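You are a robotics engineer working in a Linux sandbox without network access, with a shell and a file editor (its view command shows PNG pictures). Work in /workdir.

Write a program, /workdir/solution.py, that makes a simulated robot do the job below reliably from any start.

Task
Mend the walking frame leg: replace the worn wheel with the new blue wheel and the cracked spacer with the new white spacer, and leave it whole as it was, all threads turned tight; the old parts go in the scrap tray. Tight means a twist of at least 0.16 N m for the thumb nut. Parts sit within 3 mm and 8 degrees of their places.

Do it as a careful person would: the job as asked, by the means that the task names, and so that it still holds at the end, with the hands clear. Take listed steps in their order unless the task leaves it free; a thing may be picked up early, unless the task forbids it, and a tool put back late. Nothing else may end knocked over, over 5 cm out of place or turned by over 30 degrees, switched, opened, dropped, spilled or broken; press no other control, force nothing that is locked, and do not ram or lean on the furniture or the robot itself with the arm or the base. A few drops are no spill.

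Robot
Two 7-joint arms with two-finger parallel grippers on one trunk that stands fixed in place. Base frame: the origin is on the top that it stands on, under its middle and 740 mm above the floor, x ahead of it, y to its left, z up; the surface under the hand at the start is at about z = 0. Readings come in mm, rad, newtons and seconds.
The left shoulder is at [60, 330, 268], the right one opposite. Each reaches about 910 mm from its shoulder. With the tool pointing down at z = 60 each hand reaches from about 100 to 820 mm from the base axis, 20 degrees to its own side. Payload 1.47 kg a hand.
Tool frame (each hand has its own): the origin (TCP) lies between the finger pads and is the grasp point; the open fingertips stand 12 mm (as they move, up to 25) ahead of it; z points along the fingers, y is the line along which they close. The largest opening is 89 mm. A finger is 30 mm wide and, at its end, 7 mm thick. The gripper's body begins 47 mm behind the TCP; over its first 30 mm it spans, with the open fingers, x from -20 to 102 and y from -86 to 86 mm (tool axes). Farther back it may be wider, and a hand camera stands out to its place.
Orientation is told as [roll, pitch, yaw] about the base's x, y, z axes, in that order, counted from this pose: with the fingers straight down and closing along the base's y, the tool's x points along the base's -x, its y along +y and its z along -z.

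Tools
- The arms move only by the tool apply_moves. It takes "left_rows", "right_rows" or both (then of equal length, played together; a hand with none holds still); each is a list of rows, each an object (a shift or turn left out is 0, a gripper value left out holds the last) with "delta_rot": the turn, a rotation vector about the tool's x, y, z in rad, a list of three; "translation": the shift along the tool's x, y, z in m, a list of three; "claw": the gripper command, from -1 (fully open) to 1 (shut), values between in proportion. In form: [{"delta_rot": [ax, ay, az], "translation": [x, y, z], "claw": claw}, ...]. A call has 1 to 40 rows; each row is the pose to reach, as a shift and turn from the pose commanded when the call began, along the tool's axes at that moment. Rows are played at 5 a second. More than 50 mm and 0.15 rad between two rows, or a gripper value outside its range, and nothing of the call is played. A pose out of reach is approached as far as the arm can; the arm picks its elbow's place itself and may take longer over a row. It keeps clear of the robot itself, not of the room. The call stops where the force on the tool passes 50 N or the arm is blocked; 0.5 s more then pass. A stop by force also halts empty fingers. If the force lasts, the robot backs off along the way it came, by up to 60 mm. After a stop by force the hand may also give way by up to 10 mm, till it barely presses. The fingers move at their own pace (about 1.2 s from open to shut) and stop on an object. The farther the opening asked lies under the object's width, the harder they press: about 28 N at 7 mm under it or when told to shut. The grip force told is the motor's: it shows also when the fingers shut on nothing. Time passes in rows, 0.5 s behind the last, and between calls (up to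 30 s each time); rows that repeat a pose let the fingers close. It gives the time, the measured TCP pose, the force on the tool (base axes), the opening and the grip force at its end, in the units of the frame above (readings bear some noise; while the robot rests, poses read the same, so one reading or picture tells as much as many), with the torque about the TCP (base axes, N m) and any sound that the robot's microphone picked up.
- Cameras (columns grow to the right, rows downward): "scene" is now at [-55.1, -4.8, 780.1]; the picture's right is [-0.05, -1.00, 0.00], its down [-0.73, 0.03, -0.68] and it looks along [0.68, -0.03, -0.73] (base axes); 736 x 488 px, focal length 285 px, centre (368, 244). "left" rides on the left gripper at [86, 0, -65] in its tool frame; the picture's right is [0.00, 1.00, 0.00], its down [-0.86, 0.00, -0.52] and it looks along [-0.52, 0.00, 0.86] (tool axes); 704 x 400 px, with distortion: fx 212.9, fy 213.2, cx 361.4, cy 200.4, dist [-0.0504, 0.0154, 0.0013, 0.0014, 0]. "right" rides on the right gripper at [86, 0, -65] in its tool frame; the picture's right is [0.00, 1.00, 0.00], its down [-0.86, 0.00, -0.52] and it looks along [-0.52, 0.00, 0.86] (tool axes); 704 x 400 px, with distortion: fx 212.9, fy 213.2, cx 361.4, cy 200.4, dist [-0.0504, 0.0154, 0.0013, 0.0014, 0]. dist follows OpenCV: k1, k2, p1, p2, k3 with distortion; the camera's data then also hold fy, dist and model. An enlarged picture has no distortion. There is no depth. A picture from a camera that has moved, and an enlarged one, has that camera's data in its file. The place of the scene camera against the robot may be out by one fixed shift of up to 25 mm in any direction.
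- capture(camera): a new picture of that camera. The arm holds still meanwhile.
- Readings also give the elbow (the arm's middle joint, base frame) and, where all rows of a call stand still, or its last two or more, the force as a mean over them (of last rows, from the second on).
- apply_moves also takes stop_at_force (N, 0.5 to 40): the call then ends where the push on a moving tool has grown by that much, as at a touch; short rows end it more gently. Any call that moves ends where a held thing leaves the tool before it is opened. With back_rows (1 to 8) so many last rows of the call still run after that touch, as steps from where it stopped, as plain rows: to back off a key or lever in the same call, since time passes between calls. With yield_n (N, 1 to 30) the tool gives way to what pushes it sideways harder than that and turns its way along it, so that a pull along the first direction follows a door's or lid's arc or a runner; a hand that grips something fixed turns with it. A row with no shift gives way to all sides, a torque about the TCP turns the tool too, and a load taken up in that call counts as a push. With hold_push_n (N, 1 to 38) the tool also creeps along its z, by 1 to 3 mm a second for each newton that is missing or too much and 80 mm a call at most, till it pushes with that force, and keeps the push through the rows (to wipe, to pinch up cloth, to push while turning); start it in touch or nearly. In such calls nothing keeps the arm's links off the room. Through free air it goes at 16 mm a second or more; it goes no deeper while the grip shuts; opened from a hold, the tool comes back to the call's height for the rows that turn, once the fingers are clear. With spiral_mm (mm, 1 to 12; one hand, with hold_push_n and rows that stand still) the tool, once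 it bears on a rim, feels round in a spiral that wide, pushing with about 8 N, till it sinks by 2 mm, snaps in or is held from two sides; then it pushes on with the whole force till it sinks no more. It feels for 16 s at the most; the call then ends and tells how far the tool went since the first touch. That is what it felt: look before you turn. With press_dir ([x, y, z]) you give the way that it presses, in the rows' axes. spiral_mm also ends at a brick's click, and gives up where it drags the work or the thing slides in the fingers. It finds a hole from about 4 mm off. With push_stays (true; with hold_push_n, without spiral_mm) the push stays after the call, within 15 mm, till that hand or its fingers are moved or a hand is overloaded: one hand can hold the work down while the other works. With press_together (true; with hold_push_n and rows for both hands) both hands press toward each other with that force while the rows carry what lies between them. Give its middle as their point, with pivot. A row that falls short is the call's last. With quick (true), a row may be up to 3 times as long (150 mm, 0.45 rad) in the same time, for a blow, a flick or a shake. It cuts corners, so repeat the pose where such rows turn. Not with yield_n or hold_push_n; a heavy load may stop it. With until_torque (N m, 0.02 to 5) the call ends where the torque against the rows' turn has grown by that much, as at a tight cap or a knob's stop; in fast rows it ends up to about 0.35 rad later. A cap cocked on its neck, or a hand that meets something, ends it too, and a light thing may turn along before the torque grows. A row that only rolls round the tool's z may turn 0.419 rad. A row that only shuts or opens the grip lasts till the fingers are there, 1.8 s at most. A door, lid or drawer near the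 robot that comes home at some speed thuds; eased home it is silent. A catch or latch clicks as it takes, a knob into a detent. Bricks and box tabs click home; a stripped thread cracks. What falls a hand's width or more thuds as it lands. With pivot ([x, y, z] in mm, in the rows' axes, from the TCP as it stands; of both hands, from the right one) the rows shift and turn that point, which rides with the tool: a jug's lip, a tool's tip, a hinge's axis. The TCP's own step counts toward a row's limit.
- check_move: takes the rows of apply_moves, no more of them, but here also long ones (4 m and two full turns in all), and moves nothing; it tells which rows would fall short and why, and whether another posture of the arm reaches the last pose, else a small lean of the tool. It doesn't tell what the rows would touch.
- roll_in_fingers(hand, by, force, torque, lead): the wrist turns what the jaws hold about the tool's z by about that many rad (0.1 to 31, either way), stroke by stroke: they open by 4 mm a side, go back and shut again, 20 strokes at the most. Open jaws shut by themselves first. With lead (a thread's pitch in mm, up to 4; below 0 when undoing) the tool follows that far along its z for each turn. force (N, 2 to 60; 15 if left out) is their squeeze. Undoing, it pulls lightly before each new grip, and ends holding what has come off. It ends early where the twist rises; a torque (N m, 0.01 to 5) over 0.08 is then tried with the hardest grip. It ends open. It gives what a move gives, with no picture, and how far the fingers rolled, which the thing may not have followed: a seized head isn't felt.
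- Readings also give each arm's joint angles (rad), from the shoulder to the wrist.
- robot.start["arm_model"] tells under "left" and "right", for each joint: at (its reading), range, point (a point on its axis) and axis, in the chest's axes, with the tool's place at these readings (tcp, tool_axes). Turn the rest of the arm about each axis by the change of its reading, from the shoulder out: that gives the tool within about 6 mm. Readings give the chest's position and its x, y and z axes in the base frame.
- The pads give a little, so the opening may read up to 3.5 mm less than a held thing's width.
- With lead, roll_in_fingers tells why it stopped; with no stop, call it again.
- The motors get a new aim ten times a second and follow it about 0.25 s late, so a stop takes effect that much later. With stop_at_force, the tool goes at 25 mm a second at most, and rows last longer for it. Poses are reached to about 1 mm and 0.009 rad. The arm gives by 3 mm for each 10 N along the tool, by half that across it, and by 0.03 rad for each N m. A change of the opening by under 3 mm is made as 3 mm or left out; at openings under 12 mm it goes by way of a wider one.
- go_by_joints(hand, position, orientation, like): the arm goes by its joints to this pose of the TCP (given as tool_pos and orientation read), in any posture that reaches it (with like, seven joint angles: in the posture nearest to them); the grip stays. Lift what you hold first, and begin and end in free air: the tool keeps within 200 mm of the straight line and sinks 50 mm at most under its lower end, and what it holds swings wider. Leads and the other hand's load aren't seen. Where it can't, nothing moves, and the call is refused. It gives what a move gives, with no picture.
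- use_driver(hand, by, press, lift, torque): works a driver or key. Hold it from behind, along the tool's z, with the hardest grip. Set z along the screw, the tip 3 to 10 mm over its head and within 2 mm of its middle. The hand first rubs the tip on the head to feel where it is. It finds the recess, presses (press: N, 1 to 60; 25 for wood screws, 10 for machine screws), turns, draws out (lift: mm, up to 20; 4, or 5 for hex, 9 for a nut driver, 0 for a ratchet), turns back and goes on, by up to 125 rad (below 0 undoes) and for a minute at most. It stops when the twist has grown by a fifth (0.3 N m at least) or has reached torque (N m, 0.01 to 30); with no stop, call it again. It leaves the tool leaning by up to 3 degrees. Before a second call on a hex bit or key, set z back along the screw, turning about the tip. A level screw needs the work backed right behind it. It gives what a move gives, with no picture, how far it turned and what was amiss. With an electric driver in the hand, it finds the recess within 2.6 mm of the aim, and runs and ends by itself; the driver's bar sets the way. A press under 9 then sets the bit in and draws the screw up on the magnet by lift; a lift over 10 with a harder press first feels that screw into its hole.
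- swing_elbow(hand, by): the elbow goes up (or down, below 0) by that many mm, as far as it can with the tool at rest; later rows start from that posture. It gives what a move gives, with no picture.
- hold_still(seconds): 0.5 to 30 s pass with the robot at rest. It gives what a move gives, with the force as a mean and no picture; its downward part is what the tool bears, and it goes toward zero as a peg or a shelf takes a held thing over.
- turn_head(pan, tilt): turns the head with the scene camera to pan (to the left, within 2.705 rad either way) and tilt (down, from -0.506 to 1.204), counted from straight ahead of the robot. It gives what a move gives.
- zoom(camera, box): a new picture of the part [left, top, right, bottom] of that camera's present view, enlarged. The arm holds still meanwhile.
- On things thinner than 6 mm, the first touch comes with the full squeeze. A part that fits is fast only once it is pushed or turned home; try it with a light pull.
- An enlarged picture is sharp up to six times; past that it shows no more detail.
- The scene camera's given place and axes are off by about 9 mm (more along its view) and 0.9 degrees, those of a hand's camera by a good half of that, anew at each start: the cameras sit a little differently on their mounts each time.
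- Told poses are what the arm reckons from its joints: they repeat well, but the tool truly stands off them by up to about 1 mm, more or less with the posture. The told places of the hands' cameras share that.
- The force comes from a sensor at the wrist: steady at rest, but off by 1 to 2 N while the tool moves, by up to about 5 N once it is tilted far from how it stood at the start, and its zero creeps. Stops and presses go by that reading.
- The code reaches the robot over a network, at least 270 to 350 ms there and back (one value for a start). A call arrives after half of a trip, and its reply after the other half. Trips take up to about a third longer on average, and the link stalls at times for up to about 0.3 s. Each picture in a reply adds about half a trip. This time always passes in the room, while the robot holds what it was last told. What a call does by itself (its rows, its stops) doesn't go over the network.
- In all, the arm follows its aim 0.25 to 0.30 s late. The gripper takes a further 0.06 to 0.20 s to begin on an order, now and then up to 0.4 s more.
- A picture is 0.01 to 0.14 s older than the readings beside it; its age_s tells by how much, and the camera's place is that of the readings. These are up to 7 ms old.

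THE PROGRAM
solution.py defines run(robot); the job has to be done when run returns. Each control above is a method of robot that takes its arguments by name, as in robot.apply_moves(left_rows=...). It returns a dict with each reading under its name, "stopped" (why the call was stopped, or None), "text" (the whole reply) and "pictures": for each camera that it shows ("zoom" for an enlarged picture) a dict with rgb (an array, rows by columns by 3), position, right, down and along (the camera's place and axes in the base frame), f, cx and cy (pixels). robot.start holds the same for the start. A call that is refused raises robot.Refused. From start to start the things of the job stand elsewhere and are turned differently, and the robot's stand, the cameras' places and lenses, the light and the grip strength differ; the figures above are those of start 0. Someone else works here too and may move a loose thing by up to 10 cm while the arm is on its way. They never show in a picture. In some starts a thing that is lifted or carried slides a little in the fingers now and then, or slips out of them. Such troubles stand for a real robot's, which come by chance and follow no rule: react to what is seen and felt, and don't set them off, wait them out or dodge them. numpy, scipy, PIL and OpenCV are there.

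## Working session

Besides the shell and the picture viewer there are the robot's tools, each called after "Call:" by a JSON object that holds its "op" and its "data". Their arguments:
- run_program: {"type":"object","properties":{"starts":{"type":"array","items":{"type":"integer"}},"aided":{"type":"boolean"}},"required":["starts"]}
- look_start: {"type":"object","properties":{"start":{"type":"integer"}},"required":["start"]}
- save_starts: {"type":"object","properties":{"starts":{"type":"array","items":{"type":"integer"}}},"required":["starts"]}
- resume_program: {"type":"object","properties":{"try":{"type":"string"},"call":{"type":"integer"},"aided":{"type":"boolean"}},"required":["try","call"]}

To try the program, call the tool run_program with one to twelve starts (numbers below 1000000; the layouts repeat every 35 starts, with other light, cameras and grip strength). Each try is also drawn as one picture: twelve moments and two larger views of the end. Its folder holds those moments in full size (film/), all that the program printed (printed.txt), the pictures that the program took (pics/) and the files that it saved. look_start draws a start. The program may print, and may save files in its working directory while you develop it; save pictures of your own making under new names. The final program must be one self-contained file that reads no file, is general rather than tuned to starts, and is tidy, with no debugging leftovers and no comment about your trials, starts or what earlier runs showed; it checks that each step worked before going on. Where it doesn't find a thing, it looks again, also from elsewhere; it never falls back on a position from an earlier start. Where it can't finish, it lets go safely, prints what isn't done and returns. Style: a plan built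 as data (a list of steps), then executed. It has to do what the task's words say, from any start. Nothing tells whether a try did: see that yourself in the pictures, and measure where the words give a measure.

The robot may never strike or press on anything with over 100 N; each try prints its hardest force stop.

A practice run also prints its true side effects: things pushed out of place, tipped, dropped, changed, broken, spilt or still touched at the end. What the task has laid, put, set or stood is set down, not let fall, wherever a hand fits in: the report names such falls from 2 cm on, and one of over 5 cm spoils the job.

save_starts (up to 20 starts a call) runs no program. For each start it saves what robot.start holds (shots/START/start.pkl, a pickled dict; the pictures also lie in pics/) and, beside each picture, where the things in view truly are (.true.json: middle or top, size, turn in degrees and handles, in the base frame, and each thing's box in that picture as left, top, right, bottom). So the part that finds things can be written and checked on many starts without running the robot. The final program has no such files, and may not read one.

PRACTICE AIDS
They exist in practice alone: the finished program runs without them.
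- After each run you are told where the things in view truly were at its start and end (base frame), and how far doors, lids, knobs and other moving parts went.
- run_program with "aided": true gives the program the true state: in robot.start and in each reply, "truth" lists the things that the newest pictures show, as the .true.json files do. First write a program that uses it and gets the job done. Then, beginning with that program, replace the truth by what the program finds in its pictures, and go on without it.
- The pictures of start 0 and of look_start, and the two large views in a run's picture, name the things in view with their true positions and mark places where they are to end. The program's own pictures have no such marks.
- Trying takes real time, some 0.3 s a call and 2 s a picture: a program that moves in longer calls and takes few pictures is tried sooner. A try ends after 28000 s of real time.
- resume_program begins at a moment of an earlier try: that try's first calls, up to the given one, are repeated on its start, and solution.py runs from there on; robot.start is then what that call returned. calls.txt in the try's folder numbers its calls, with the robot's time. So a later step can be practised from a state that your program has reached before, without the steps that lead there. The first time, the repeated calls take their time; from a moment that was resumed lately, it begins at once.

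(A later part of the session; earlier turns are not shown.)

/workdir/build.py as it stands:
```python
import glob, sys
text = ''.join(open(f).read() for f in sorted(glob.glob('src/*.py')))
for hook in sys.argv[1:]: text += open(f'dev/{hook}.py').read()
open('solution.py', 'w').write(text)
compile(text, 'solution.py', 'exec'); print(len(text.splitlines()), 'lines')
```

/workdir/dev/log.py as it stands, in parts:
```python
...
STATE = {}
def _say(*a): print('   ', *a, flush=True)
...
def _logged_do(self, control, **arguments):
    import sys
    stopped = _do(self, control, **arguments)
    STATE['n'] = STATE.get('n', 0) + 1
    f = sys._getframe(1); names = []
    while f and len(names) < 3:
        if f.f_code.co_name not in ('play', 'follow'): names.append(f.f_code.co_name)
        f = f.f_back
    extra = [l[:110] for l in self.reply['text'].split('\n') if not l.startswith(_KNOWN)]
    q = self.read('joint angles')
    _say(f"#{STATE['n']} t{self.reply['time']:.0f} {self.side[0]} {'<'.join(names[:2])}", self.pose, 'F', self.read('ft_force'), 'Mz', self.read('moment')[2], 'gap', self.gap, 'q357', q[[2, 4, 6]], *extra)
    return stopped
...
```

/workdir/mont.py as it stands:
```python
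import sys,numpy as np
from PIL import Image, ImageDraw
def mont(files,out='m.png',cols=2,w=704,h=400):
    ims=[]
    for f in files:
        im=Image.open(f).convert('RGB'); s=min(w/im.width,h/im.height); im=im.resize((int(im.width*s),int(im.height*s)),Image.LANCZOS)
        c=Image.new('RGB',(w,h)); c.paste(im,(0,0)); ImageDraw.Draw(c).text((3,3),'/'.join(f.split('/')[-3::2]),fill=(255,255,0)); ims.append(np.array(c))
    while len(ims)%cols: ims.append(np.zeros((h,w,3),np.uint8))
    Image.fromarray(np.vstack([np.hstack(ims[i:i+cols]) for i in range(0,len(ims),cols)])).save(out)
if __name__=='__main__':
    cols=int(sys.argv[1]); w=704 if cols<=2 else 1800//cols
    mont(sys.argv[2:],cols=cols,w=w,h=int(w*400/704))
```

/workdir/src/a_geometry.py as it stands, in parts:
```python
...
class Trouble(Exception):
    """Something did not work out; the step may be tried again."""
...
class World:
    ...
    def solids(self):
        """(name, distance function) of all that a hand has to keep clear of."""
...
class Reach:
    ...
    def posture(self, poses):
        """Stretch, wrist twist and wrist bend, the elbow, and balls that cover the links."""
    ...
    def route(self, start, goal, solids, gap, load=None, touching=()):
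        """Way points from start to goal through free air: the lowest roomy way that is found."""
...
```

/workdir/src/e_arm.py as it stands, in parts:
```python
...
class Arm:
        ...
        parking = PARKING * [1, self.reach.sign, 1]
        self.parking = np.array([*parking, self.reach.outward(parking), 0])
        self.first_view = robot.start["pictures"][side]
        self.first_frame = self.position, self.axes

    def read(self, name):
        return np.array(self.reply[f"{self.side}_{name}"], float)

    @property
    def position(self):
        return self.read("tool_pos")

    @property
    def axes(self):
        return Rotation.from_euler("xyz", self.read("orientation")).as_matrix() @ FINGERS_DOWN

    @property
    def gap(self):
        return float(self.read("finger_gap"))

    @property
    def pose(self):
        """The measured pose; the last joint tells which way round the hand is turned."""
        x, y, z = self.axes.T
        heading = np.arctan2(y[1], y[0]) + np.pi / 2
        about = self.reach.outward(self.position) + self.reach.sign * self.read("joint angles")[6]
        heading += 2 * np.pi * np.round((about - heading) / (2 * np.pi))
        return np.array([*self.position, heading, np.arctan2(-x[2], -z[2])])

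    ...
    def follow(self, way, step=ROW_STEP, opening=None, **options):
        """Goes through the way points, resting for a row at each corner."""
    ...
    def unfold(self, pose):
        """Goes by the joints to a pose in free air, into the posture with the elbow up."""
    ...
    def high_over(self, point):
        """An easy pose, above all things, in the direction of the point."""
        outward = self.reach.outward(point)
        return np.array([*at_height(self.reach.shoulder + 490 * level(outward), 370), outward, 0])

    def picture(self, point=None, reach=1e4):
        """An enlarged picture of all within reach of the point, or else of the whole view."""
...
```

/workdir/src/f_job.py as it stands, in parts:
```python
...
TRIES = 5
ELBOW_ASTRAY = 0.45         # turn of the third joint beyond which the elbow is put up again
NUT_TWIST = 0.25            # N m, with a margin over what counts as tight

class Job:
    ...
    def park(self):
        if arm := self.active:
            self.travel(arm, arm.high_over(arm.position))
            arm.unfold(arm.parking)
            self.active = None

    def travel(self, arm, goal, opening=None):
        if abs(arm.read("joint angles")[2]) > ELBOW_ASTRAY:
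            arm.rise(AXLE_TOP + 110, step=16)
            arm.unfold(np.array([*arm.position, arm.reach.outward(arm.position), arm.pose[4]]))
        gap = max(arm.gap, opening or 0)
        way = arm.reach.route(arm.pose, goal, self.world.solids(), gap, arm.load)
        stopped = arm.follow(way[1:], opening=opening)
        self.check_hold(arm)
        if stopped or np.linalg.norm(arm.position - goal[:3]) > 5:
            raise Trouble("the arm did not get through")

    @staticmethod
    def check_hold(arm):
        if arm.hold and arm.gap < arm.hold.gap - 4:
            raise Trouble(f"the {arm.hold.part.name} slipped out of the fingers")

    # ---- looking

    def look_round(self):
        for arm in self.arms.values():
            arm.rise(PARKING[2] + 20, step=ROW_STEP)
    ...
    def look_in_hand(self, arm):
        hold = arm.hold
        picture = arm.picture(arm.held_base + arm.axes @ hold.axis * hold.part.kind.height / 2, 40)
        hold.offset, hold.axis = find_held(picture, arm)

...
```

Call:
{"op": "run_program", "data": {"starts": [0,3,13], "aided": true}}

```text
start 0: the program ran to its end; ended at 844 s after 204 calls; force stops 0; side effects: none; picture: runs/020_start0/film.png
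truly, at the start (base frame, mm): white spacer middle [622.0, 163.0, 8.0], turned -119.0 degrees; blue wheel middle [636.0, 41.0, 19.0], turned 41.0 degrees; steel collar middle [640.0, -110.0, 111.0], turned 90.0 degrees; thumb nut middle [640.0, -110.0, 124.0], turned 90.0 degrees; end cap middle [640.0, -110.0, 144.0], turned 90.0 degrees; worn wheel middle [640.0, -110.0, 87.0], turned 90.0 degrees; scrap tray top [746.0, -452.0, 4.0], turned 73.0 degrees; leaflet middle [403.0, -186.0, 133.0], turned 86.0 degrees
truly, at the end (base frame, mm): white spacer middle [640.0, -110.0, 60.0], turned -83.0 degrees; blue wheel middle [640.0, -110.0, 87.0], turned 53.0 degrees; steel collar middle [640.0, -111.0, 111.0], turned 77.0 degrees; thumb nut middle [640.0, -110.0, 124.0], turned 100.0 degrees; end cap middle [640.0, -110.0, 144.0], turned 86.0 degrees; worn wheel middle [755.0, -423.0, 23.0], turned 73.0 degrees; cracked spacer middle [728.0, -514.0, 12.0], turned -141.0 degrees; scrap tray top [746.0, -452.0, 4.0], turned 73.0 degrees
 0. ] Mz 0.0 gap 17.9 q357 [ 0.24 -0.23  0.12]
    #188 t813 r rise<take [531.8  129.5   74.4    0.78   0.01] F [ 0.3 -0.3 -0.3] Mz -0.01 gap 17.9 q357 [ 0.26 -0.22  0.11]
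    #189 t818 r travel<thread_on [ 640.5  -110.5   194.2     0.76    0.  ] F [ 0.1 -0.4 -0.3] Mz 0.0 gap 17.9 q357 [ 0.21 -0.12 -0.33]
    held end cap [ 0.08 -0.   27.5 ] true [-0.56  1.49 27.2 ] tilt 0
    #191 t820 r settle<thread_on [ 639.1  -109.3   179.7     0.76   -0.  ] F [ 0.2 -0.4 -0.4] Mz -0.01 gap 17.9 q357 [ 0.21 -0.12 -0.33]
    #192 t821 r settle<thread_on [ 640.3  -110.5   179.4     0.76    0.01] F [ 0.3 -0.3 -0.4] Mz -0.01 gap 17.9 q357 [ 0.21 -0.12 -0.33]
    #193 t824 r feel_down<thread_on [ 640.3  -109.8   170.9     0.76    0.01] F [ 0.  -0.1  0. ] Mz 0.0 gap 17.9 q357 [ 0.21 -0.12 -0.33] stopped in row 11 (right hand): the force on the tool changed by as much as was asked; the commanded pose now 
    #194 t827 r press_down<thread_on [ 639.9  -108.9   163.4     0.76   -0.  ] F [-0.8  0.   0.8] Mz -0.01 gap 17.9 q357 [ 0.21 -0.13 -0.33] the right tool went since the first touch: [-0.8, 0.7, -7.6] stopped in row 3 (right hand): it sank and bears again, or is held from two sides; the commanded pose is now t
    #195 t828 r press_down<thread_on [ 640.1  -108.5   163.3     0.76   -0.  ] F [-3.8 -1.5  7. ] Mz 0.0 gap 17.9 q357 [ 0.21 -0.13 -0.33]
    #196 t830 r strain<thread_on [ 640.1  -108.4   163.2     0.76   -0.  ] F [-5.5 -2.4 10. ] Mz -0.01 gap 17.9 q357 [ 0.21 -0.13 -0.33]
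    #197 t831 r strain<thread_on [ 640.1  -108.4   163.1     0.77   -0.  ] F [-7.7 -2.3 14.3] Mz -0.01 gap 17.9 q357 [ 0.21 -0.13 -0.33]
    #198 t832 r strain<thread_on [ 639.3  -108.5   162.      0.77   -0.01] F [-7.1 -2.2 15.9] Mz 0.0 gap 17.9 q357 [ 0.21 -0.13 -0.33] heard: snap
    #199 t834 r strain<thread_on [ 639.3  -108.5   162.      0.76   -0.  ] F [-4.1 -1.6  7.5] Mz 0.0 gap 17.9 q357 [ 0.21 -0.13 -0.33]
    #200 t836 r open_to<let_go [ 639.3  -108.5   162.      0.76   -0.  ] F [ 0.5 -0.3 -0.4] Mz 0.0 gap 40.0 q357 [ 0.21 -0.13 -0.33]
    #201 t838 r rise<let_go [ 639.2  -108.7   189.2     0.76   -0.  ] F [ 0.2 -0.3 -0.4] Mz 0.0 gap 40.0 q357 [ 0.21 -0.12 -0.33]
done: press on the end cap
    #203 t841 r travel<park [ 518.9  -155.7   370.5     0.36   -0.  ] F [ 0.5 -0.5 -0.2] Mz -0.01 gap 40.0 q357 [ 0.18 -0.01  0.01]
    #204 t844 r unfold<park [ 250.8  -560.    400.2    -0.88   -0.  ] F [ 0.  -0.4 -0.4] Mz -0.01 gap 40.0 q357 [-0.02 -0.01  0.01]
done: take the hands clear
real s 1402

start 3: the program ran to its end; ended at 467 s after 119 calls; force stops 0; side effects: none; picture: runs/020_start3/film.png
truly, at the start (base frame, mm): white spacer middle [567.0, 215.0, 8.0], turned -99.0 degrees; blue wheel middle [541.0, 373.0, 19.0], turned -34.0 degrees; thumb nut middle [540.0, 90.0, 124.0], turned 90.0 degrees; end cap middle [540.0, 90.0, 144.0], turned 90.0 degrees; worn wheel middle [540.0, 90.0, 87.0], turned 90.0 degrees; cracked spacer middle [540.0, 90.0, 60.0], turned 90.0 degrees; scrap tray top [691.0, -76.0, 4.0], turned 86.0 degrees; leaflet middle [310.0, 33.0, 133.0], turned 99.0 degrees
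truly, at the end (base frame, mm): white spacer middle [567.0, 215.0, 8.0], turned -99.0 degrees; blue wheel middle [541.0, 373.0, 19.0], turned -34.0 degrees; steel collar middle [701.0, 362.0, 5.0], turned 82.0 degrees; thumb nut middle [671.0, 242.0, 8.0], turned 83.0 degrees; end cap middle [671.0, 121.0, 9.0], turned 96.0 degrees; worn wheel middle [692.0, -44.0, 23.0], turned 17.0 degrees; cracked spacer middle [687.0, -137.0, 12.0], turned -140.0 degrees; scrap tray top [691.0, -76.0, 4.0], turned 86.0 degrees; leaflet middle [310.0, 33.0, 133.0], turned 99.0 degrees; scrap tray middle [691.0, -76.0, 13.0], turned 86.0 degrees
5  0.6] Mz -0.04 gap 60.2 q357 [ 0.55 -0.81 -2.14]
trouble (fit the white spacer): it found no way there; nothing moved
    {'white spacer': ([567.0, 215.0, 8.0], 0), 'blue wheel': ([541.0, 373.0, 19.0], 0), 'steel collar': ([701.0, 362.0, 5.0], 0), 'thumb nut': ([671.0, 242.0, 8.0], 0), 'end cap': ([671.0, 121.0, 9.0], 0), 'worn wheel': ([692.0, -44.0, 23.0], 0), 'cracked spacer': ([687.0, -137.0, 12.0], 0), 'scrap tray': ([691.0, -76.0, 13.0], 0), 'leaflet': ([310.0, 33.0, 133.0], 0)}
    #108 t460 r open_to<_recover [560.6  212.9  254.8    3.41   0.52] F [-0.4  0.6  0.3] Mz -0.04 gap 60.2 q357 [ 0.55 -0.81 -2.14]
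trouble (fit the white spacer): it found no way there; nothing moved
    {'white spacer': ([567.0, 215.0, 8.0], 0), 'blue wheel': ([541.0, 373.0, 19.0], 0), 'steel collar': ([701.0, 362.0, 5.0], 0), 'thumb nut': ([671.0, 242.0, 8.0], 0), 'end cap': ([671.0, 121.0, 9.0], 0), 'worn wheel': ([692.0, -44.0, 23.0], 0), 'cracked spacer': ([687.0, -137.0, 12.0], 0), 'scrap tray': ([691.0, -76.0, 13.0], 0), 'leaflet': ([310.0, 33.0, 133.0], 0)}
    #110 t463 r open_to<_recover [560.6  212.9  254.8    3.41   0.52] F [-0.7  0.3  0.4] Mz -0.03 gap 60.2 q357 [ 0.55 -0.81 -2.14]
trouble (fit the white spacer): it found no way there; nothing moved
    {'white spacer': ([567.0, 215.0, 8.0], 0), 'blue wheel': ([541.0, 373.0, 19.0], 0), 'steel collar': ([701.0, 362.0, 5.0], 0), 'thumb nut': ([671.0, 242.0, 8.0], 0), 'end cap': ([671.0, 121.0, 9.0], 0), 'worn wheel': ([692.0, -44.0, 23.0], 0), 'cracked spacer': ([687.0, -137.0, 12.0], 0), 'scrap tray': ([691.0, -76.0, 13.0], 0), 'leaflet': ([310.0, 33.0, 133.0], 0)}
    #112 t465 r open_to<_recover [560.6  212.9  254.8    3.41   0.52] F [-0.5  0.4  0.5] Mz -0.03 gap 60.2 q357 [ 0.55 -0.81 -2.14]
trouble (fit the white spacer): it found no way there; nothing moved
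    {'white spacer': ([567.0, 215.0, 8.0], 0), 'blue wheel': ([541.0, 373.0, 19.0], 0), 'steel collar': ([701.0, 362.0, 5.0], 0), 'thumb nut': ([671.0, 242.0, 8.0], 0), 'end cap': ([671.0, 121.0, 9.0], 0), 'worn wheel': ([692.0, -44.0, 23.0], 0), 'cracked spacer': ([687.0, -137.0, 12.0], 0), 'scrap tray': ([691.0, -76.0, 13.0], 0), 'leaflet': ([310.0, 33.0, 133.0], 0)}
    #114 t467 r open_to<_recover [560.6  212.9  254.8    3.41   0.52] F [-0.5  0.6  0.3] Mz -0.05 gap 60.2 q357 [ 0.55 -0.81 -2.14]
not done: fit the white spacer; fit the blue wheel; refit the steel collar; screw the thumb nut tight; press on the end cap; take the hands clear
real s 721

start 13: the program ran to its end; ended at 864 s after 221 calls; force stops 0; side effects: none; picture: runs/020_start13/film.png
truly, at the start (base frame, mm): white spacer middle [665.0, 302.0, 8.0], turned -55.0 degrees; blue wheel middle [774.0, 304.0, 19.0], turned -99.0 degrees; steel collar middle [640.0, 190.0, 111.0], turned 90.0 degrees; thumb nut middle [640.0, 190.0, 124.0], turned 90.0 degrees; end cap middle [640.0, 190.0, 144.0], turned 90.0 degrees; worn wheel middle [640.0, 190.0, 87.0], turned 90.0 degrees; scrap tray top [765.0, -146.0, 4.0], turned 68.0 degrees; leaflet middle [412.0, 141.0, 133.0], turned 85.0 degrees
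truly, at the end (base frame, mm): white spacer middle [640.0, 190.0, 60.0], turned -55.0 degrees; blue wheel middle [640.0, 190.0, 87.0], turned -145.0 degrees; steel collar middle [640.0, 190.0, 111.0], turned 92.0 degrees; thumb nut middle [640.0, 190.0, 124.0], turned -90.0 degrees; end cap middle [640.0, 190.0, 144.0], turned 87.0 degrees; worn wheel middle [754.0, -175.0, 23.0], turned 141.0 degrees; cracked spacer middle [763.0, -59.0, 12.0], turned 94.0 degrees; scrap tray top [765.0, -146.0, 4.0], turned 68.0 degrees
 [-0.1  0.2 -0.4] Mz 0.0 gap 17.6 q357 [ 0.02 -0.01  0.41]
    #205 t835 l settle<thread_on [639.5  188.6  179.5    0.16  -0.  ] F [-0.1  0.2 -0.3] Mz 0.0 gap 17.6 q357 [ 0.02 -0.01  0.41]
    #206 t838 l feel_down<thread_on [639.9  189.3  170.7    0.16   0.  ] F [-0.4  0.2  0.1] Mz 0.0 gap 17.6 q357 [ 0.02 -0.01  0.41] stopped in row 11 (left hand): the force on the tool changed by as much as was asked; the commanded pose now l
    #207 t842 l press_down<thread_on [639.7  190.3  163.2    0.16  -0.01] F [-0.6  0.4  0.9] Mz 0.0 gap 17.6 q357 [ 0.02 -0.01  0.41] the left tool went since the first touch: [-0.4, 0.8, -7.5] stopped in row 3 (left hand): it sank and bears again, or is held from two sides; the commanded pose is now th
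    #208 t843 l press_down<thread_on [640.1  190.4  163.1    0.16  -0.01] F [-2.9  1.1  6.1] Mz 0.0 gap 17.6 q357 [ 0.02 -0.01  0.41]
    #209 t844 l strain<thread_on [640.2  190.5  163.1    0.16  -0.01] F [-6.3  1.9 10.8] Mz 0.01 gap 17.6 q357 [ 0.02 -0.01  0.41]
    #210 t846 l strain<thread_on [640.1  190.5  163.     0.16  -0.01] F [-5.3  1.8 12.7] Mz 0.01 gap 17.6 q357 [ 0.02 -0.01  0.41]
    #211 t847 l strain<thread_on [640.   190.5  163.     0.17  -0.02] F [-5.4  2.1 15.9] Mz 0.0 gap 17.6 q357 [ 0.02 -0.01  0.41]
    #212 t848 l strain<thread_on [640.1  190.5  162.9    0.17  -0.02] F [-7.1  2.4 18.8] Mz 0.01 gap 17.6 q357 [ 0.02 -0.01  0.41]
    #213 t850 l strain<thread_on [640.   190.6  162.7    0.16  -0.02] F [-6.4  1.6 20.5] Mz 0.01 gap 17.6 q357 [ 0.02 -0.01  0.41]
    #214 t851 l strain<thread_on [640.3  190.5  161.5    0.16  -0.03] F [-4.6  1.4 22.3] Mz 0.01 gap 17.6 q357 [ 0.02 -0.01  0.41]
    #215 t852 l strain<thread_on [639.9  190.9  159.8    0.17  -0.03] F [-4.4  1.4 22.8] Mz 0.03 gap 17.6 q357 [ 0.02 -0.01  0.41] heard: snap
    #216 t854 l strain<thread_on [640.3  190.8  159.7    0.17  -0.01] F [-3.9  1.1  6.1] Mz 0.03 gap 17.6 q357 [ 0.02 -0.01  0.41]
    #217 t856 l open_to<let_go [640.3  190.8  159.6    0.17  -0.02] F [ 0.   0.  -0.3] Mz 0.0 gap 39.6 q357 [ 0.02 -0.01  0.41]
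    #218 t857 l rise<let_go [640.2  191.   187.7    0.17  -0.01] F [-0.2  0.2 -0.7] Mz 0.0 gap 39.6 q357 [ 0.02 -0.01  0.41]
done: press on the end cap
    #220 t860 l travel<park [536.2  215.1  368.9   -0.23  -0.  ] F [-0.1 -0.1 -1. ] Mz 0.0 gap 39.6 q357 [ 0.06 -0.    0.01]
    #221 t864 l unfold<park [250.6  560.2  399.8    0.88  -0.  ] F [-0.1  0.1 -0.5] Mz 0.0 gap 39.6 q357 [-0.02 -0.01  0.01]
done: take the hands clear
real s 1423
```

```bash
cd /workdir; ls -la --time-style=full-iso runs/020_start*/printed.txt runs/020_start*/pics/000_scene.png | cut -c30-; for s in 0 3 13; do echo == $s; grep -h "look \|held \|trouble\|heard\|rolled\|leant\|reach" runs/020_start$s/printed.txt | sed 's/\[[^]]*\] F/ F/; s/q357 \[[^]]*\]//' | cut -c1-170 | head -42; done
```

```text
95 1970-01-01 00:00:00.000000000 +0000 runs/020_start0/pics/000_scene.png
15 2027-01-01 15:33:44.351193944 +0000 runs/020_start0/printed.txt
48 1970-01-01 00:00:00.000000000 +0000 runs/020_start13/pics/000_scene.png
17 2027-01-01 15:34:04.743105289 +0000 runs/020_start13/printed.txt
95 1970-01-01 00:00:00.000000000 +0000 runs/020_start3/pics/000_scene.png
88 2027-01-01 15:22:22.820357735 +0000 runs/020_start3/printed.txt
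== 0
done: look over the bench
    #35 t65 r strain<pull_off  F [ 0.   0.  -0.1] Mz 0.0 gap 17.6  heard: pop
    look end cap [531.   130.78   0.  ] ([532.0, 130.0, 9.0], 0)
    #48 t158 r screw_off<take  F [ 0.2  0.  -0.3] Mz -0.01 gap 47.2  fingers rolled: -12.409 strokes: 6
    #49 t224 r screw_off<take  F [ 0.1  0.1 -0.4] Mz -0.01 gap 47.2  fingers rolled: -12.566 strokes: 5
    #50 t290 r screw_off<take  F [ 0.3  0.1 -0.3] Mz -0.01 gap 47.2  fingers rolled: -12.566 strokes: 5
    #51 t309 r screw_off<take  F [ 0.1  0.2 -0.4] Mz -0.01 gap 30.7  fingers rolled: -3.142 strokes: 2 stopped: it has come off its thread and is still held
    look thumb nut [441.66 220.56   0.  ] ([442.0, 220.0, 8.0], 0)
    look steel collar [ 740.36 -229.62    0.  ] ([740.0, -231.0, 5.0], 0)
    look worn wheel [ 756.44 -421.78    4.  ] ([755.0, -423.0, 23.0], 0)
    look cracked spacer [ 728.56 -511.28    4.  ] ([728.0, -514.0, 12.0], 0)
    look white spacer [622. 163.   0.] ([622.0, 163.0, 8.0], 0)
    held white spacer [ 9.67 -0.   30.41] true [ 9.37 -0.46 30.  ] tilt 0
    look blue wheel [636.  41.   0.] ([636.0, 41.0, 19.0], 0)
    held blue wheel [-19.99  -0.    47.07] true [-19.55  -0.05  47.57] tilt 0
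    #139 t545 l press_down<thread_on  F [-0.5  0.  -0.4] Mz 0.01 gap 28.8  the left tool went since the first touch: [0.2, 0.8, -0.2] stopped in row 3 (left hand): it san
    look steel collar [ 740. -231.    0.] ([740.0, -231.0, 5.0], 0)
    held steel collar [ 0.08 -0.   26.7 ] true [ 0.43  1.46 26.9 ] tilt 0
    look thumb nut [442. 220.   0.] ([442.0, 220.0, 8.0], 0)
    held thumb nut [ 0.25  0.   27.4 ] true [-0.76  0.98 27.2 ] tilt 0
    #177 t703 r screw_on<thread_on  F [ 0.  -0.1 -0.1] Mz 0.0 gap 47.2  fingers rolled: 19.199 strokes: 7
    #178 t769 r screw_on<thread_on  F [ 0.3 -0.5  0.1] Mz -0.01 gap 47.2  fingers rolled: 15.708 strokes: 6
    #179 t795 r screw_on<thread_on  F [ 0.4 -0.3 -0.5] Mz 0.0 gap 47.2  fingers rolled: 2.286 strokes: 3 stopped: the twist at the wrist rose to the torque asked for
    look end cap [532. 130.   0.] ([532.0, 130.0, 9.0], 0)
    held end cap [ 0.08 -0.   27.5 ] true [-0.56  1.49 27.2 ] tilt 0
    #194 t827 r press_down<thread_on  F [-0.8  0.   0.8] Mz -0.01 gap 17.9  the right tool went since the first touch: [-0.8, 0.7, -7.6] stopped in row 3 (right hand): it
    #198 t832 r strain<thread_on  F [-7.1 -2.2 15.9] Mz 0.0 gap 17.9  heard: snap
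== 3
done: look over the bench
    #35 t65 l strain<pull_off  F [-2.6 -1.1  0.1] Mz 0.0 gap 17.6  heard: pop
    look end cap [670.2  119.67   0.  ] ([671.0, 121.0, 9.0], 0)
    #48 t154 l screw_off<take  F [-0.1 -0.1  0. ] Mz 0.0 gap 48.0  fingers rolled: -12.235 strokes: 6
    #49 t219 l screw_off<take  F [0.4 0.1 0.3] Mz 0.01 gap 48.0  fingers rolled: -12.566 strokes: 5
    #50 t285 l screw_off<take  F [ 0.2 -0.5 -0.2] Mz -0.02 gap 47.7  fingers rolled: -12.566 strokes: 5
    #51 t303 l screw_off<take  F [ 0.1 -0.2  0.2] Mz -0.01 gap 31.7  fingers rolled: -3.142 strokes: 2 stopped: it has come off its thread and is still held
    look thumb nut [670.28 240.47   0.  ] ([671.0, 242.0, 8.0], 0)
    look steel collar [700.61 360.14   0.  ] ([701.0, 362.0, 5.0], 0)
    look worn wheel [693.43 -45.79   4.  ] ([692.0, -44.0, 23.0], 0)
trouble (fit the white spacer): it found no way there; nothing moved
trouble (fit the white spacer): it found no way there; nothing moved
trouble (fit the white spacer): it found no way there; nothing moved
trouble (fit the white spacer): it found no way there; nothing moved
trouble (fit the white spacer): it found no way there; nothing moved
== 13
done: look over the bench
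    #39 t70 l strain<pull_off  F [0.  0.1 0. ] Mz -0.01 gap 17.6  heard: pop
    look end cap [650.81 399.66   0.  ] ([650.0, 398.0, 9.0], 0)
    #52 t159 l screw_off<take  F [-0.1  0.3  0.1] Mz 0.0 gap 47.2  fingers rolled: -12.584 strokes: 6
    #53 t224 l screw_off<take  F [-0.1  0.  -0.1] Mz 0.0 gap 47.2  fingers rolled: -12.566 strokes: 5
    #54 t287 l screw_off<take  F [-0.1  0.  -0.3] Mz -0.01 gap 30.8  fingers rolled: -12.566 strokes: 5 stopped: it has come off its thread and is still held
    look thumb nut [680.21 489.63   0.  ] ([680.0, 488.0, 8.0], 0)
    look steel collar [559.33 430.1    0.  ] ([560.0, 428.0, 5.0], 0)
    look cracked spacer [ 560. -140.    0.] ([560.0, -140.0, 8.0], 0)
    look cracked spacer [763.55 -58.79   4.  ] ([763.0, -59.0, 12.0], 0)
    look white spacer [665. 302.   0.] ([665.0, 302.0, 8.0], 0)
    held white spacer [ 9.6  -0.   30.88] true [10.13 -0.59 32.21] tilt 0
    look blue wheel [774. 304.   0.] ([774.0, 304.0, 19.0], 0)
    held blue wheel [-11.62   0.    48.03] true [-11.05   2.    48.92] tilt 0
    look steel collar [560. 428.   0.] ([560.0, 428.0, 5.0], 0)
    held steel collar [-0.29  0.   27.3 ] true [-0.45  0.68 26.7 ] tilt 0
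    look thumb nut [680. 488.   0.] ([680.0, 488.0, 8.0], 0)
    held thumb nut [ 0.23  0.   27.3 ] true [-1.54  0.67 27.19] tilt 0
    #190 t718 l screw_on<thread_on  F [ 0.1 -0.1 -0.5] Mz 0.0 gap 47.6  fingers rolled: 19.373 strokes: 7
    #191 t784 l screw_on<thread_on  F [ 0.1 -0.1 -0.4] Mz -0.01 gap 47.6  fingers rolled: 15.708 strokes: 6
    #192 t810 l screw_on<thread_on  F [-0.1 -0.2 -0.3] Mz 0.0 gap 47.2  fingers rolled: 2.321 strokes: 3 stopped: the twist at the wrist rose to the torque asked for
    look end cap [650. 398.   0.] ([650.0, 398.0, 9.0], 0)
    held end cap [ 0.3  0.  27.5] true [-0.41  0.59 27.8 ] tilt 0
    #207 t842 l press_down<thread_on  F [-0.6  0.4  0.9] Mz 0.0 gap 17.6  the left tool went since the first touch: [-0.4, 0.8, -7.5] stopped in row 3 (left hand): it san
    #215 t852 l strain<thread_on  F [-4.4  1.4 22.8] Mz 0.03 gap 17.6  heard: snap
```

```bash
cd /workdir
ls runs/020_start0/pics/*.png | head -14 | tr '\n' ' '; python3 mont.py 3 $(ls runs/020_start0/pics/*zoom.png | head -6) $(ls runs/020_start13/pics/*zoom.png | head -6); sed -n '/#13[4-9] \|#14[0-4] /p' runs/020_start0/printed.txt | cut -c1-200; grep -h -A2 "come off" runs/020_start*/printed.txt | cut -c1-150
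```

```text
runs/020_start0/pics/000_left.png runs/020_start0/pics/000_right.png runs/020_start0/pics/000_scene.png runs/020_start0/pics/007_scene.png runs/020_start0/pics/008_zoom.png runs/020_start0/pics/011_zoom.png runs/020_start0/pics/014_zoom.png runs/020_start0/pics/018_zoom.png runs/020_start0/pics/021_zoom.png runs/020_start0/pics/023_zoom.png runs/020_start0/pics/027_zoom.png runs/020_start0/pics/030_zoom.png runs/020_start0/pics/032_zoom.png runs/020_start0/pics/035_zoom.png     #134 t523 l unfold<travel [635.7   47.9  255.4   -0.46  -0.52] F [ 0.4 -0.1 -2. ] Mz -0.01 gap 29.1 q357 [ 0.6  -0.29  0.2 ]
    #135 t525 l travel<thread_on [ 639.   -104.4   218.     -1.45   -0.52] F [ 0.1 -0.3 -1.6] Mz 0.0 gap 29.1 q357 [ 0.86 -0.27 -0.76]
    #137 t527 l settle<thread_on [ 639.6  -104.2   202.1    -1.45   -0.52] F [ 0.  -0.1 -2.2] Mz 0.01 gap 29.1 q357 [ 0.86 -0.27 -0.78]
    #138 t530 l feel_down<thread_on [ 639.6  -104.2   192.2    -1.45   -0.51] F [ 0.1 -0.1 -1.8] Mz 0.01 gap 29.1 q357 [ 0.87 -0.32 -0.76] stopped in row 11 (left hand): the force on the tool changed 
    #139 t545 l press_down<thread_on [ 639.6  -103.4   118.7    -1.45   -0.53] F [-0.5  0.  -0.4] Mz 0.01 gap 28.8 q357 [ 0.83 -0.33 -0.79] the left tool went since the first touch: [0.2, 0.8, -0.2] s
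    #140 t546 l press_down<thread_on [ 639.6  -103.4   118.7    -1.45   -0.53] F [-1.8  1.1  3.8] Mz -0.01 gap 28.8 q357 [ 0.83 -0.33 -0.79]
    #141 t549 l open_to<let_go [ 639.6  -103.3   118.6    -1.45   -0.53] F [ 0.1  0.  -0.7] Mz 0.01 gap 51.5 q357 [ 0.83 -0.33 -0.79]
    #142 t552 l rise<let_go [ 639.8  -103.5   214.     -1.45   -0.53] F [ 0.2 -0.1 -0.6] Mz -0.01 gap 51.5 q357 [ 0.87 -0.27 -0.77]
    #144 t554 l rise<travel [ 639.1  -103.3   254.3    -1.45   -0.53] F [ 0.2 -0.3 -0.1] Mz -0.01 gap 51.5 q357 [ 0.89 -0.26 -0.76]
    #51 t309 r screw_off<take [ 638.9  -109.8   158.2     3.35    0.01] F [ 0.1  0.2 -0.4] Mz -0.01 gap 30.7 q357 [ 0.63 -0.4  -2.76] fingers rolled: 
    #52 t311 r rise<take [ 638.5  -110.    193.4     3.35    0.  ] F [ 0.   0.  -0.4] Mz -0.01 gap 30.7 q357 [ 0.64 -0.38 -2.77]
    #53 t313 r rise<travel [ 638.7  -109.4   254.6     3.35    0.  ] F [ 0.1 -0.1 -0.2] Mz 0.0 gap 30.7 q357 [ 0.65 -0.36 -2.79]
--
    #54 t287 l screw_off<take [641.1  190.9  157.8    2.94  -0.  ] F [-0.1  0.  -0.3] Mz -0.01 gap 30.8 q357 [-0.44  0.25  3.02] fingers rolled: -12.5
    #55 t289 l rise<take [641.   191.   194.1    2.94  -0.  ] F [-0.4  0.2 -0.2] Mz -0.01 gap 30.8 q357 [-0.45  0.23  3.03]
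    #56 t294 l travel<set_down [671.3  425.3  180.1    0.53  -0.01] F [-0.2 -0.2 -0.3] Mz -0.01 gap 30.8 q357 [-0.14  0.07  0.33]
--
    #51 t303 l screw_off<take [538.9   89.6  155.2    2.33   0.01] F [ 0.1 -0.2  0.2] Mz -0.01 gap 31.7 q357 [-0.14  0.05  2.75] fingers rolled: -3.14
    #52 t306 l rise<take [538.3   90.   194.1    2.33   0.01] F [ 0.  -0.2  0. ] Mz -0.01 gap 31.7 q357 [-0.14  0.04  2.76]
    #53 t311 l travel<set_down [652.2  219.1  178.7   -0.15   0.  ] F [ 0.2 -0.1 -0.2] Mz -0.01 gap 31.7 q357 [ 0.1  -0.05  0.06]
```

View /workdir/m.png

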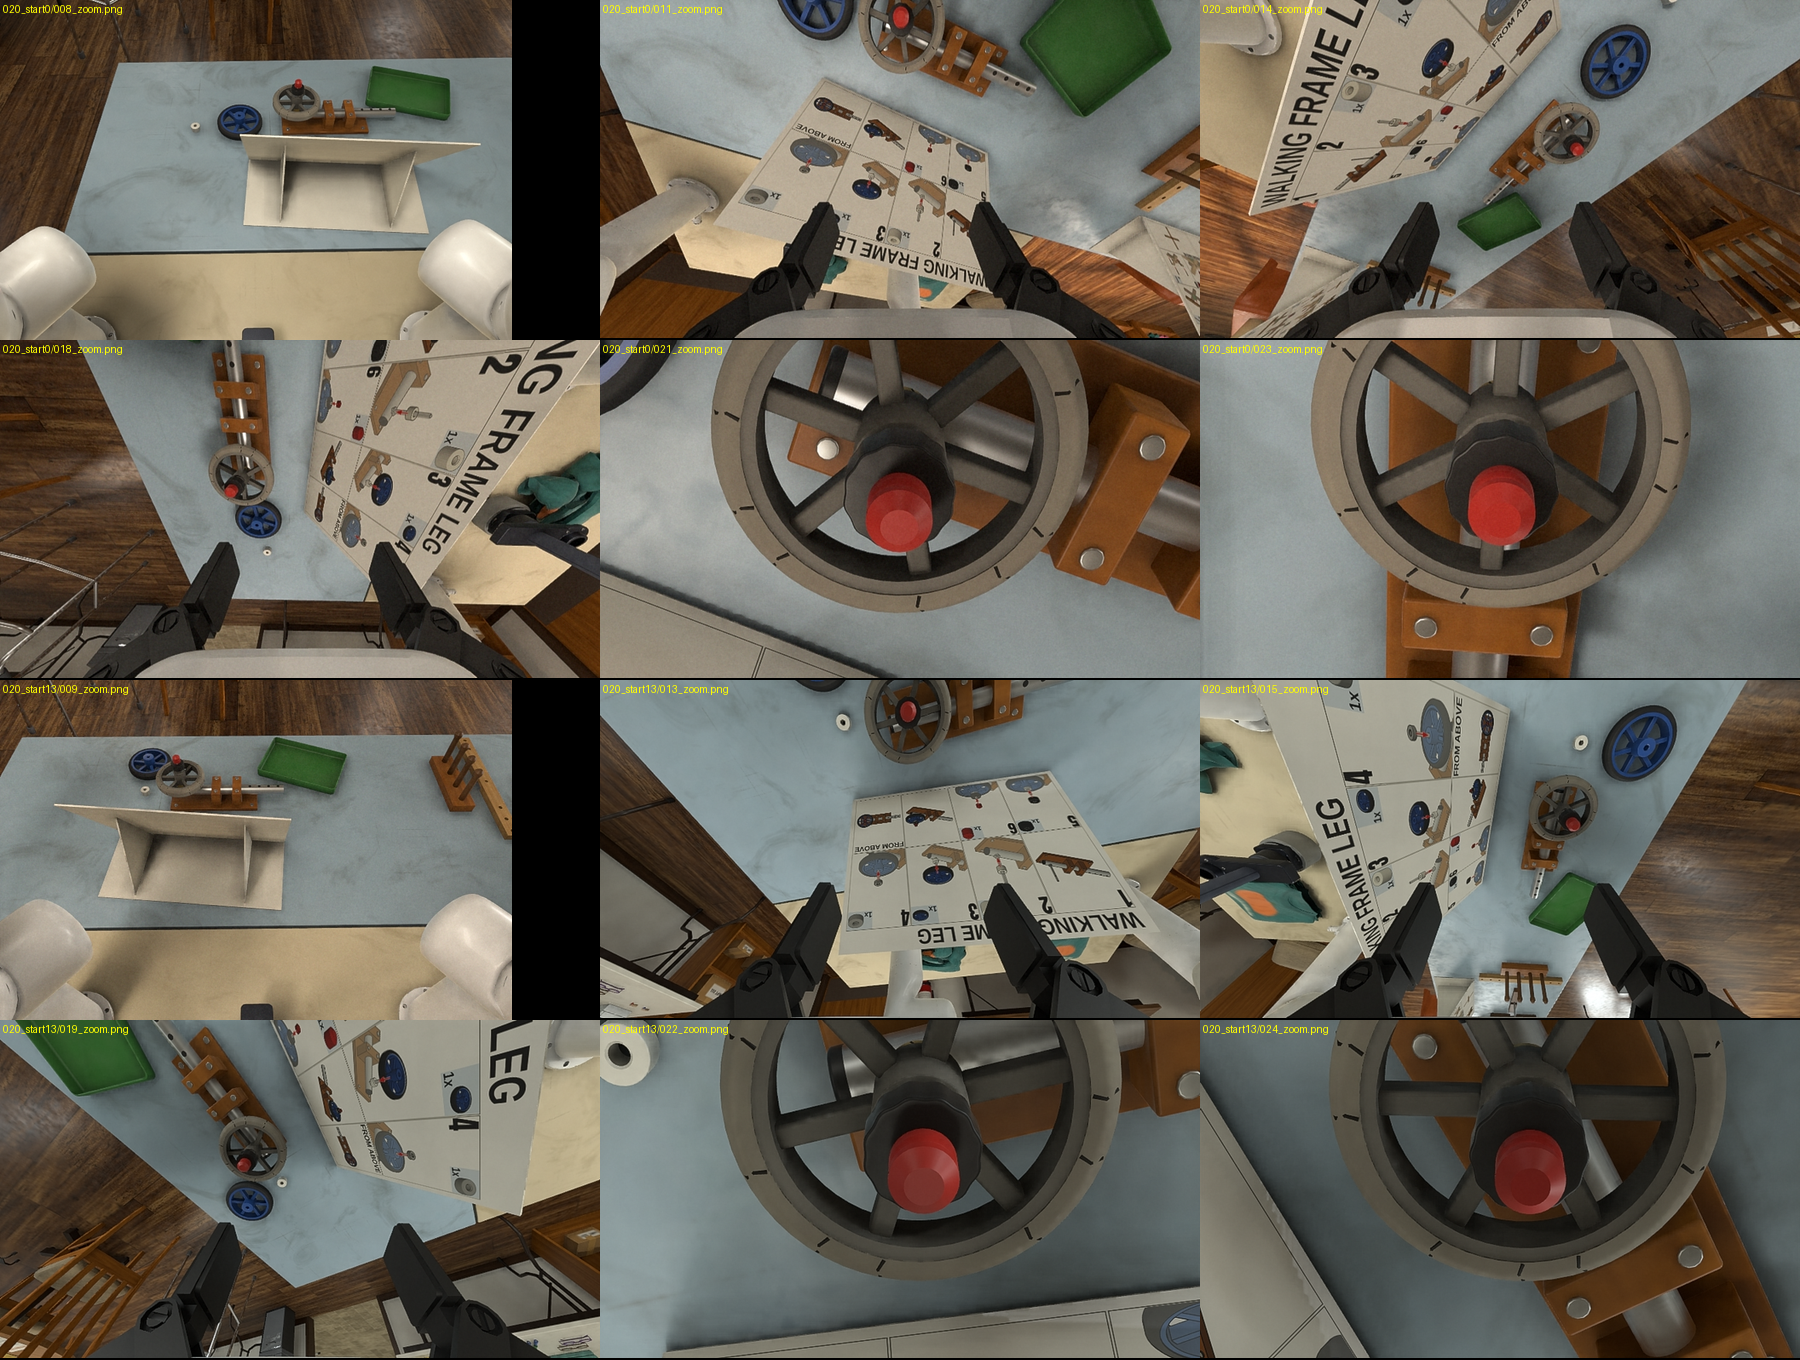

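```bash
cd /workdir && python3 - <<'E'
s=open('src/f_job.py').read()
a=s.index("    def travel(self, arm, goal"); b=s.index("    @staticmethod\n    def check_hold")
s=s[:a]+'''    def travel(self, arm, goal, opening=None):
        if arm.elbow_astray:
            high = arm.high_over(arm.position)
            self.go(arm, high)
            arm.unfold(high)
        self.go(arm, goal, opening)

    def go(self, arm, goal, opening=None):
        gap = max(arm.gap, opening or 0)
        way = arm.reach.route(arm.pose, goal, self.world.solids(), gap, arm.load)
        stopped = arm.follow(way[1:], opening=opening)
        self.check_hold(arm)
        if stopped or np.linalg.norm(arm.position - goal[:3]) > 5:
            raise Trouble("the arm did not get through")

'''+s[b:]
s=s.replace("ELBOW_ASTRAY = 0.45         # turn of the third joint beyond which the elbow is put up again\n","")
s=s.replace('''            self.travel(arm, arm.high_over(arm.position))
            arm.unfold(arm.parking)''','''            self.go(arm, arm.high_over(arm.position))
            arm.unfold(arm.parking)''')
open('src/f_job.py','w').write(s)
s=open('src/e_arm.py').read()
s=s.replace('''    @property
    def load(self):''','''    @property
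    def elbow_astray(self):
        """Whether the elbow has drifted from where the planned ways expect it."""
        _, shoulder_lean, arm_roll = self.read("joint angles")[:3]
        off = np.linalg.norm(self.read("elbow") - self.reach.posture(self.pose[None])[3][0])
        return off > 100 or (abs(arm_roll) > 0.8 and shoulder_lean < 0.4)

    @property
    def load(self):''')
open('src/e_arm.py','w').write(s)
s=open('dev/log.py').read()
s=s.replace("'q357', q[[2, 4, 6]], *extra)","'q237', q[[1, 2, 6]], 'el', int(np.linalg.norm(self.read('elbow') - self.reach.posture(self.pose[None])[3][0])), *extra)")
open('dev/log.py','w').write(s)
open('dev/aid.py','a').write('''
_take = Job.take
def _take2(self, arm, part, pose):
    _take(self, arm, part, pose); self.look_in_hand(arm)
Job.take = _take2
_feel = Arm.feel_down
def _feel2(self, by, force, step=2.0):
    if step == 5 and self.hold:
        STATE['job'].look_in_hand(self)
        if 'tray' in str(__import__('sys')._getframe(1).f_locals['move'].place): self.picture()
    return _feel(self, by, force, step)
Arm.feel_down = _feel2
_fh = find_held
def find_held(picture, arm):
    if arm.hold.part.name not in picture.data['truth']: _say('held unseen'); return arm.hold.offset, arm.hold.axis
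    return _fh(picture, arm)
''')
E
python3 build.py log aid
```

```text
1051 lines
```

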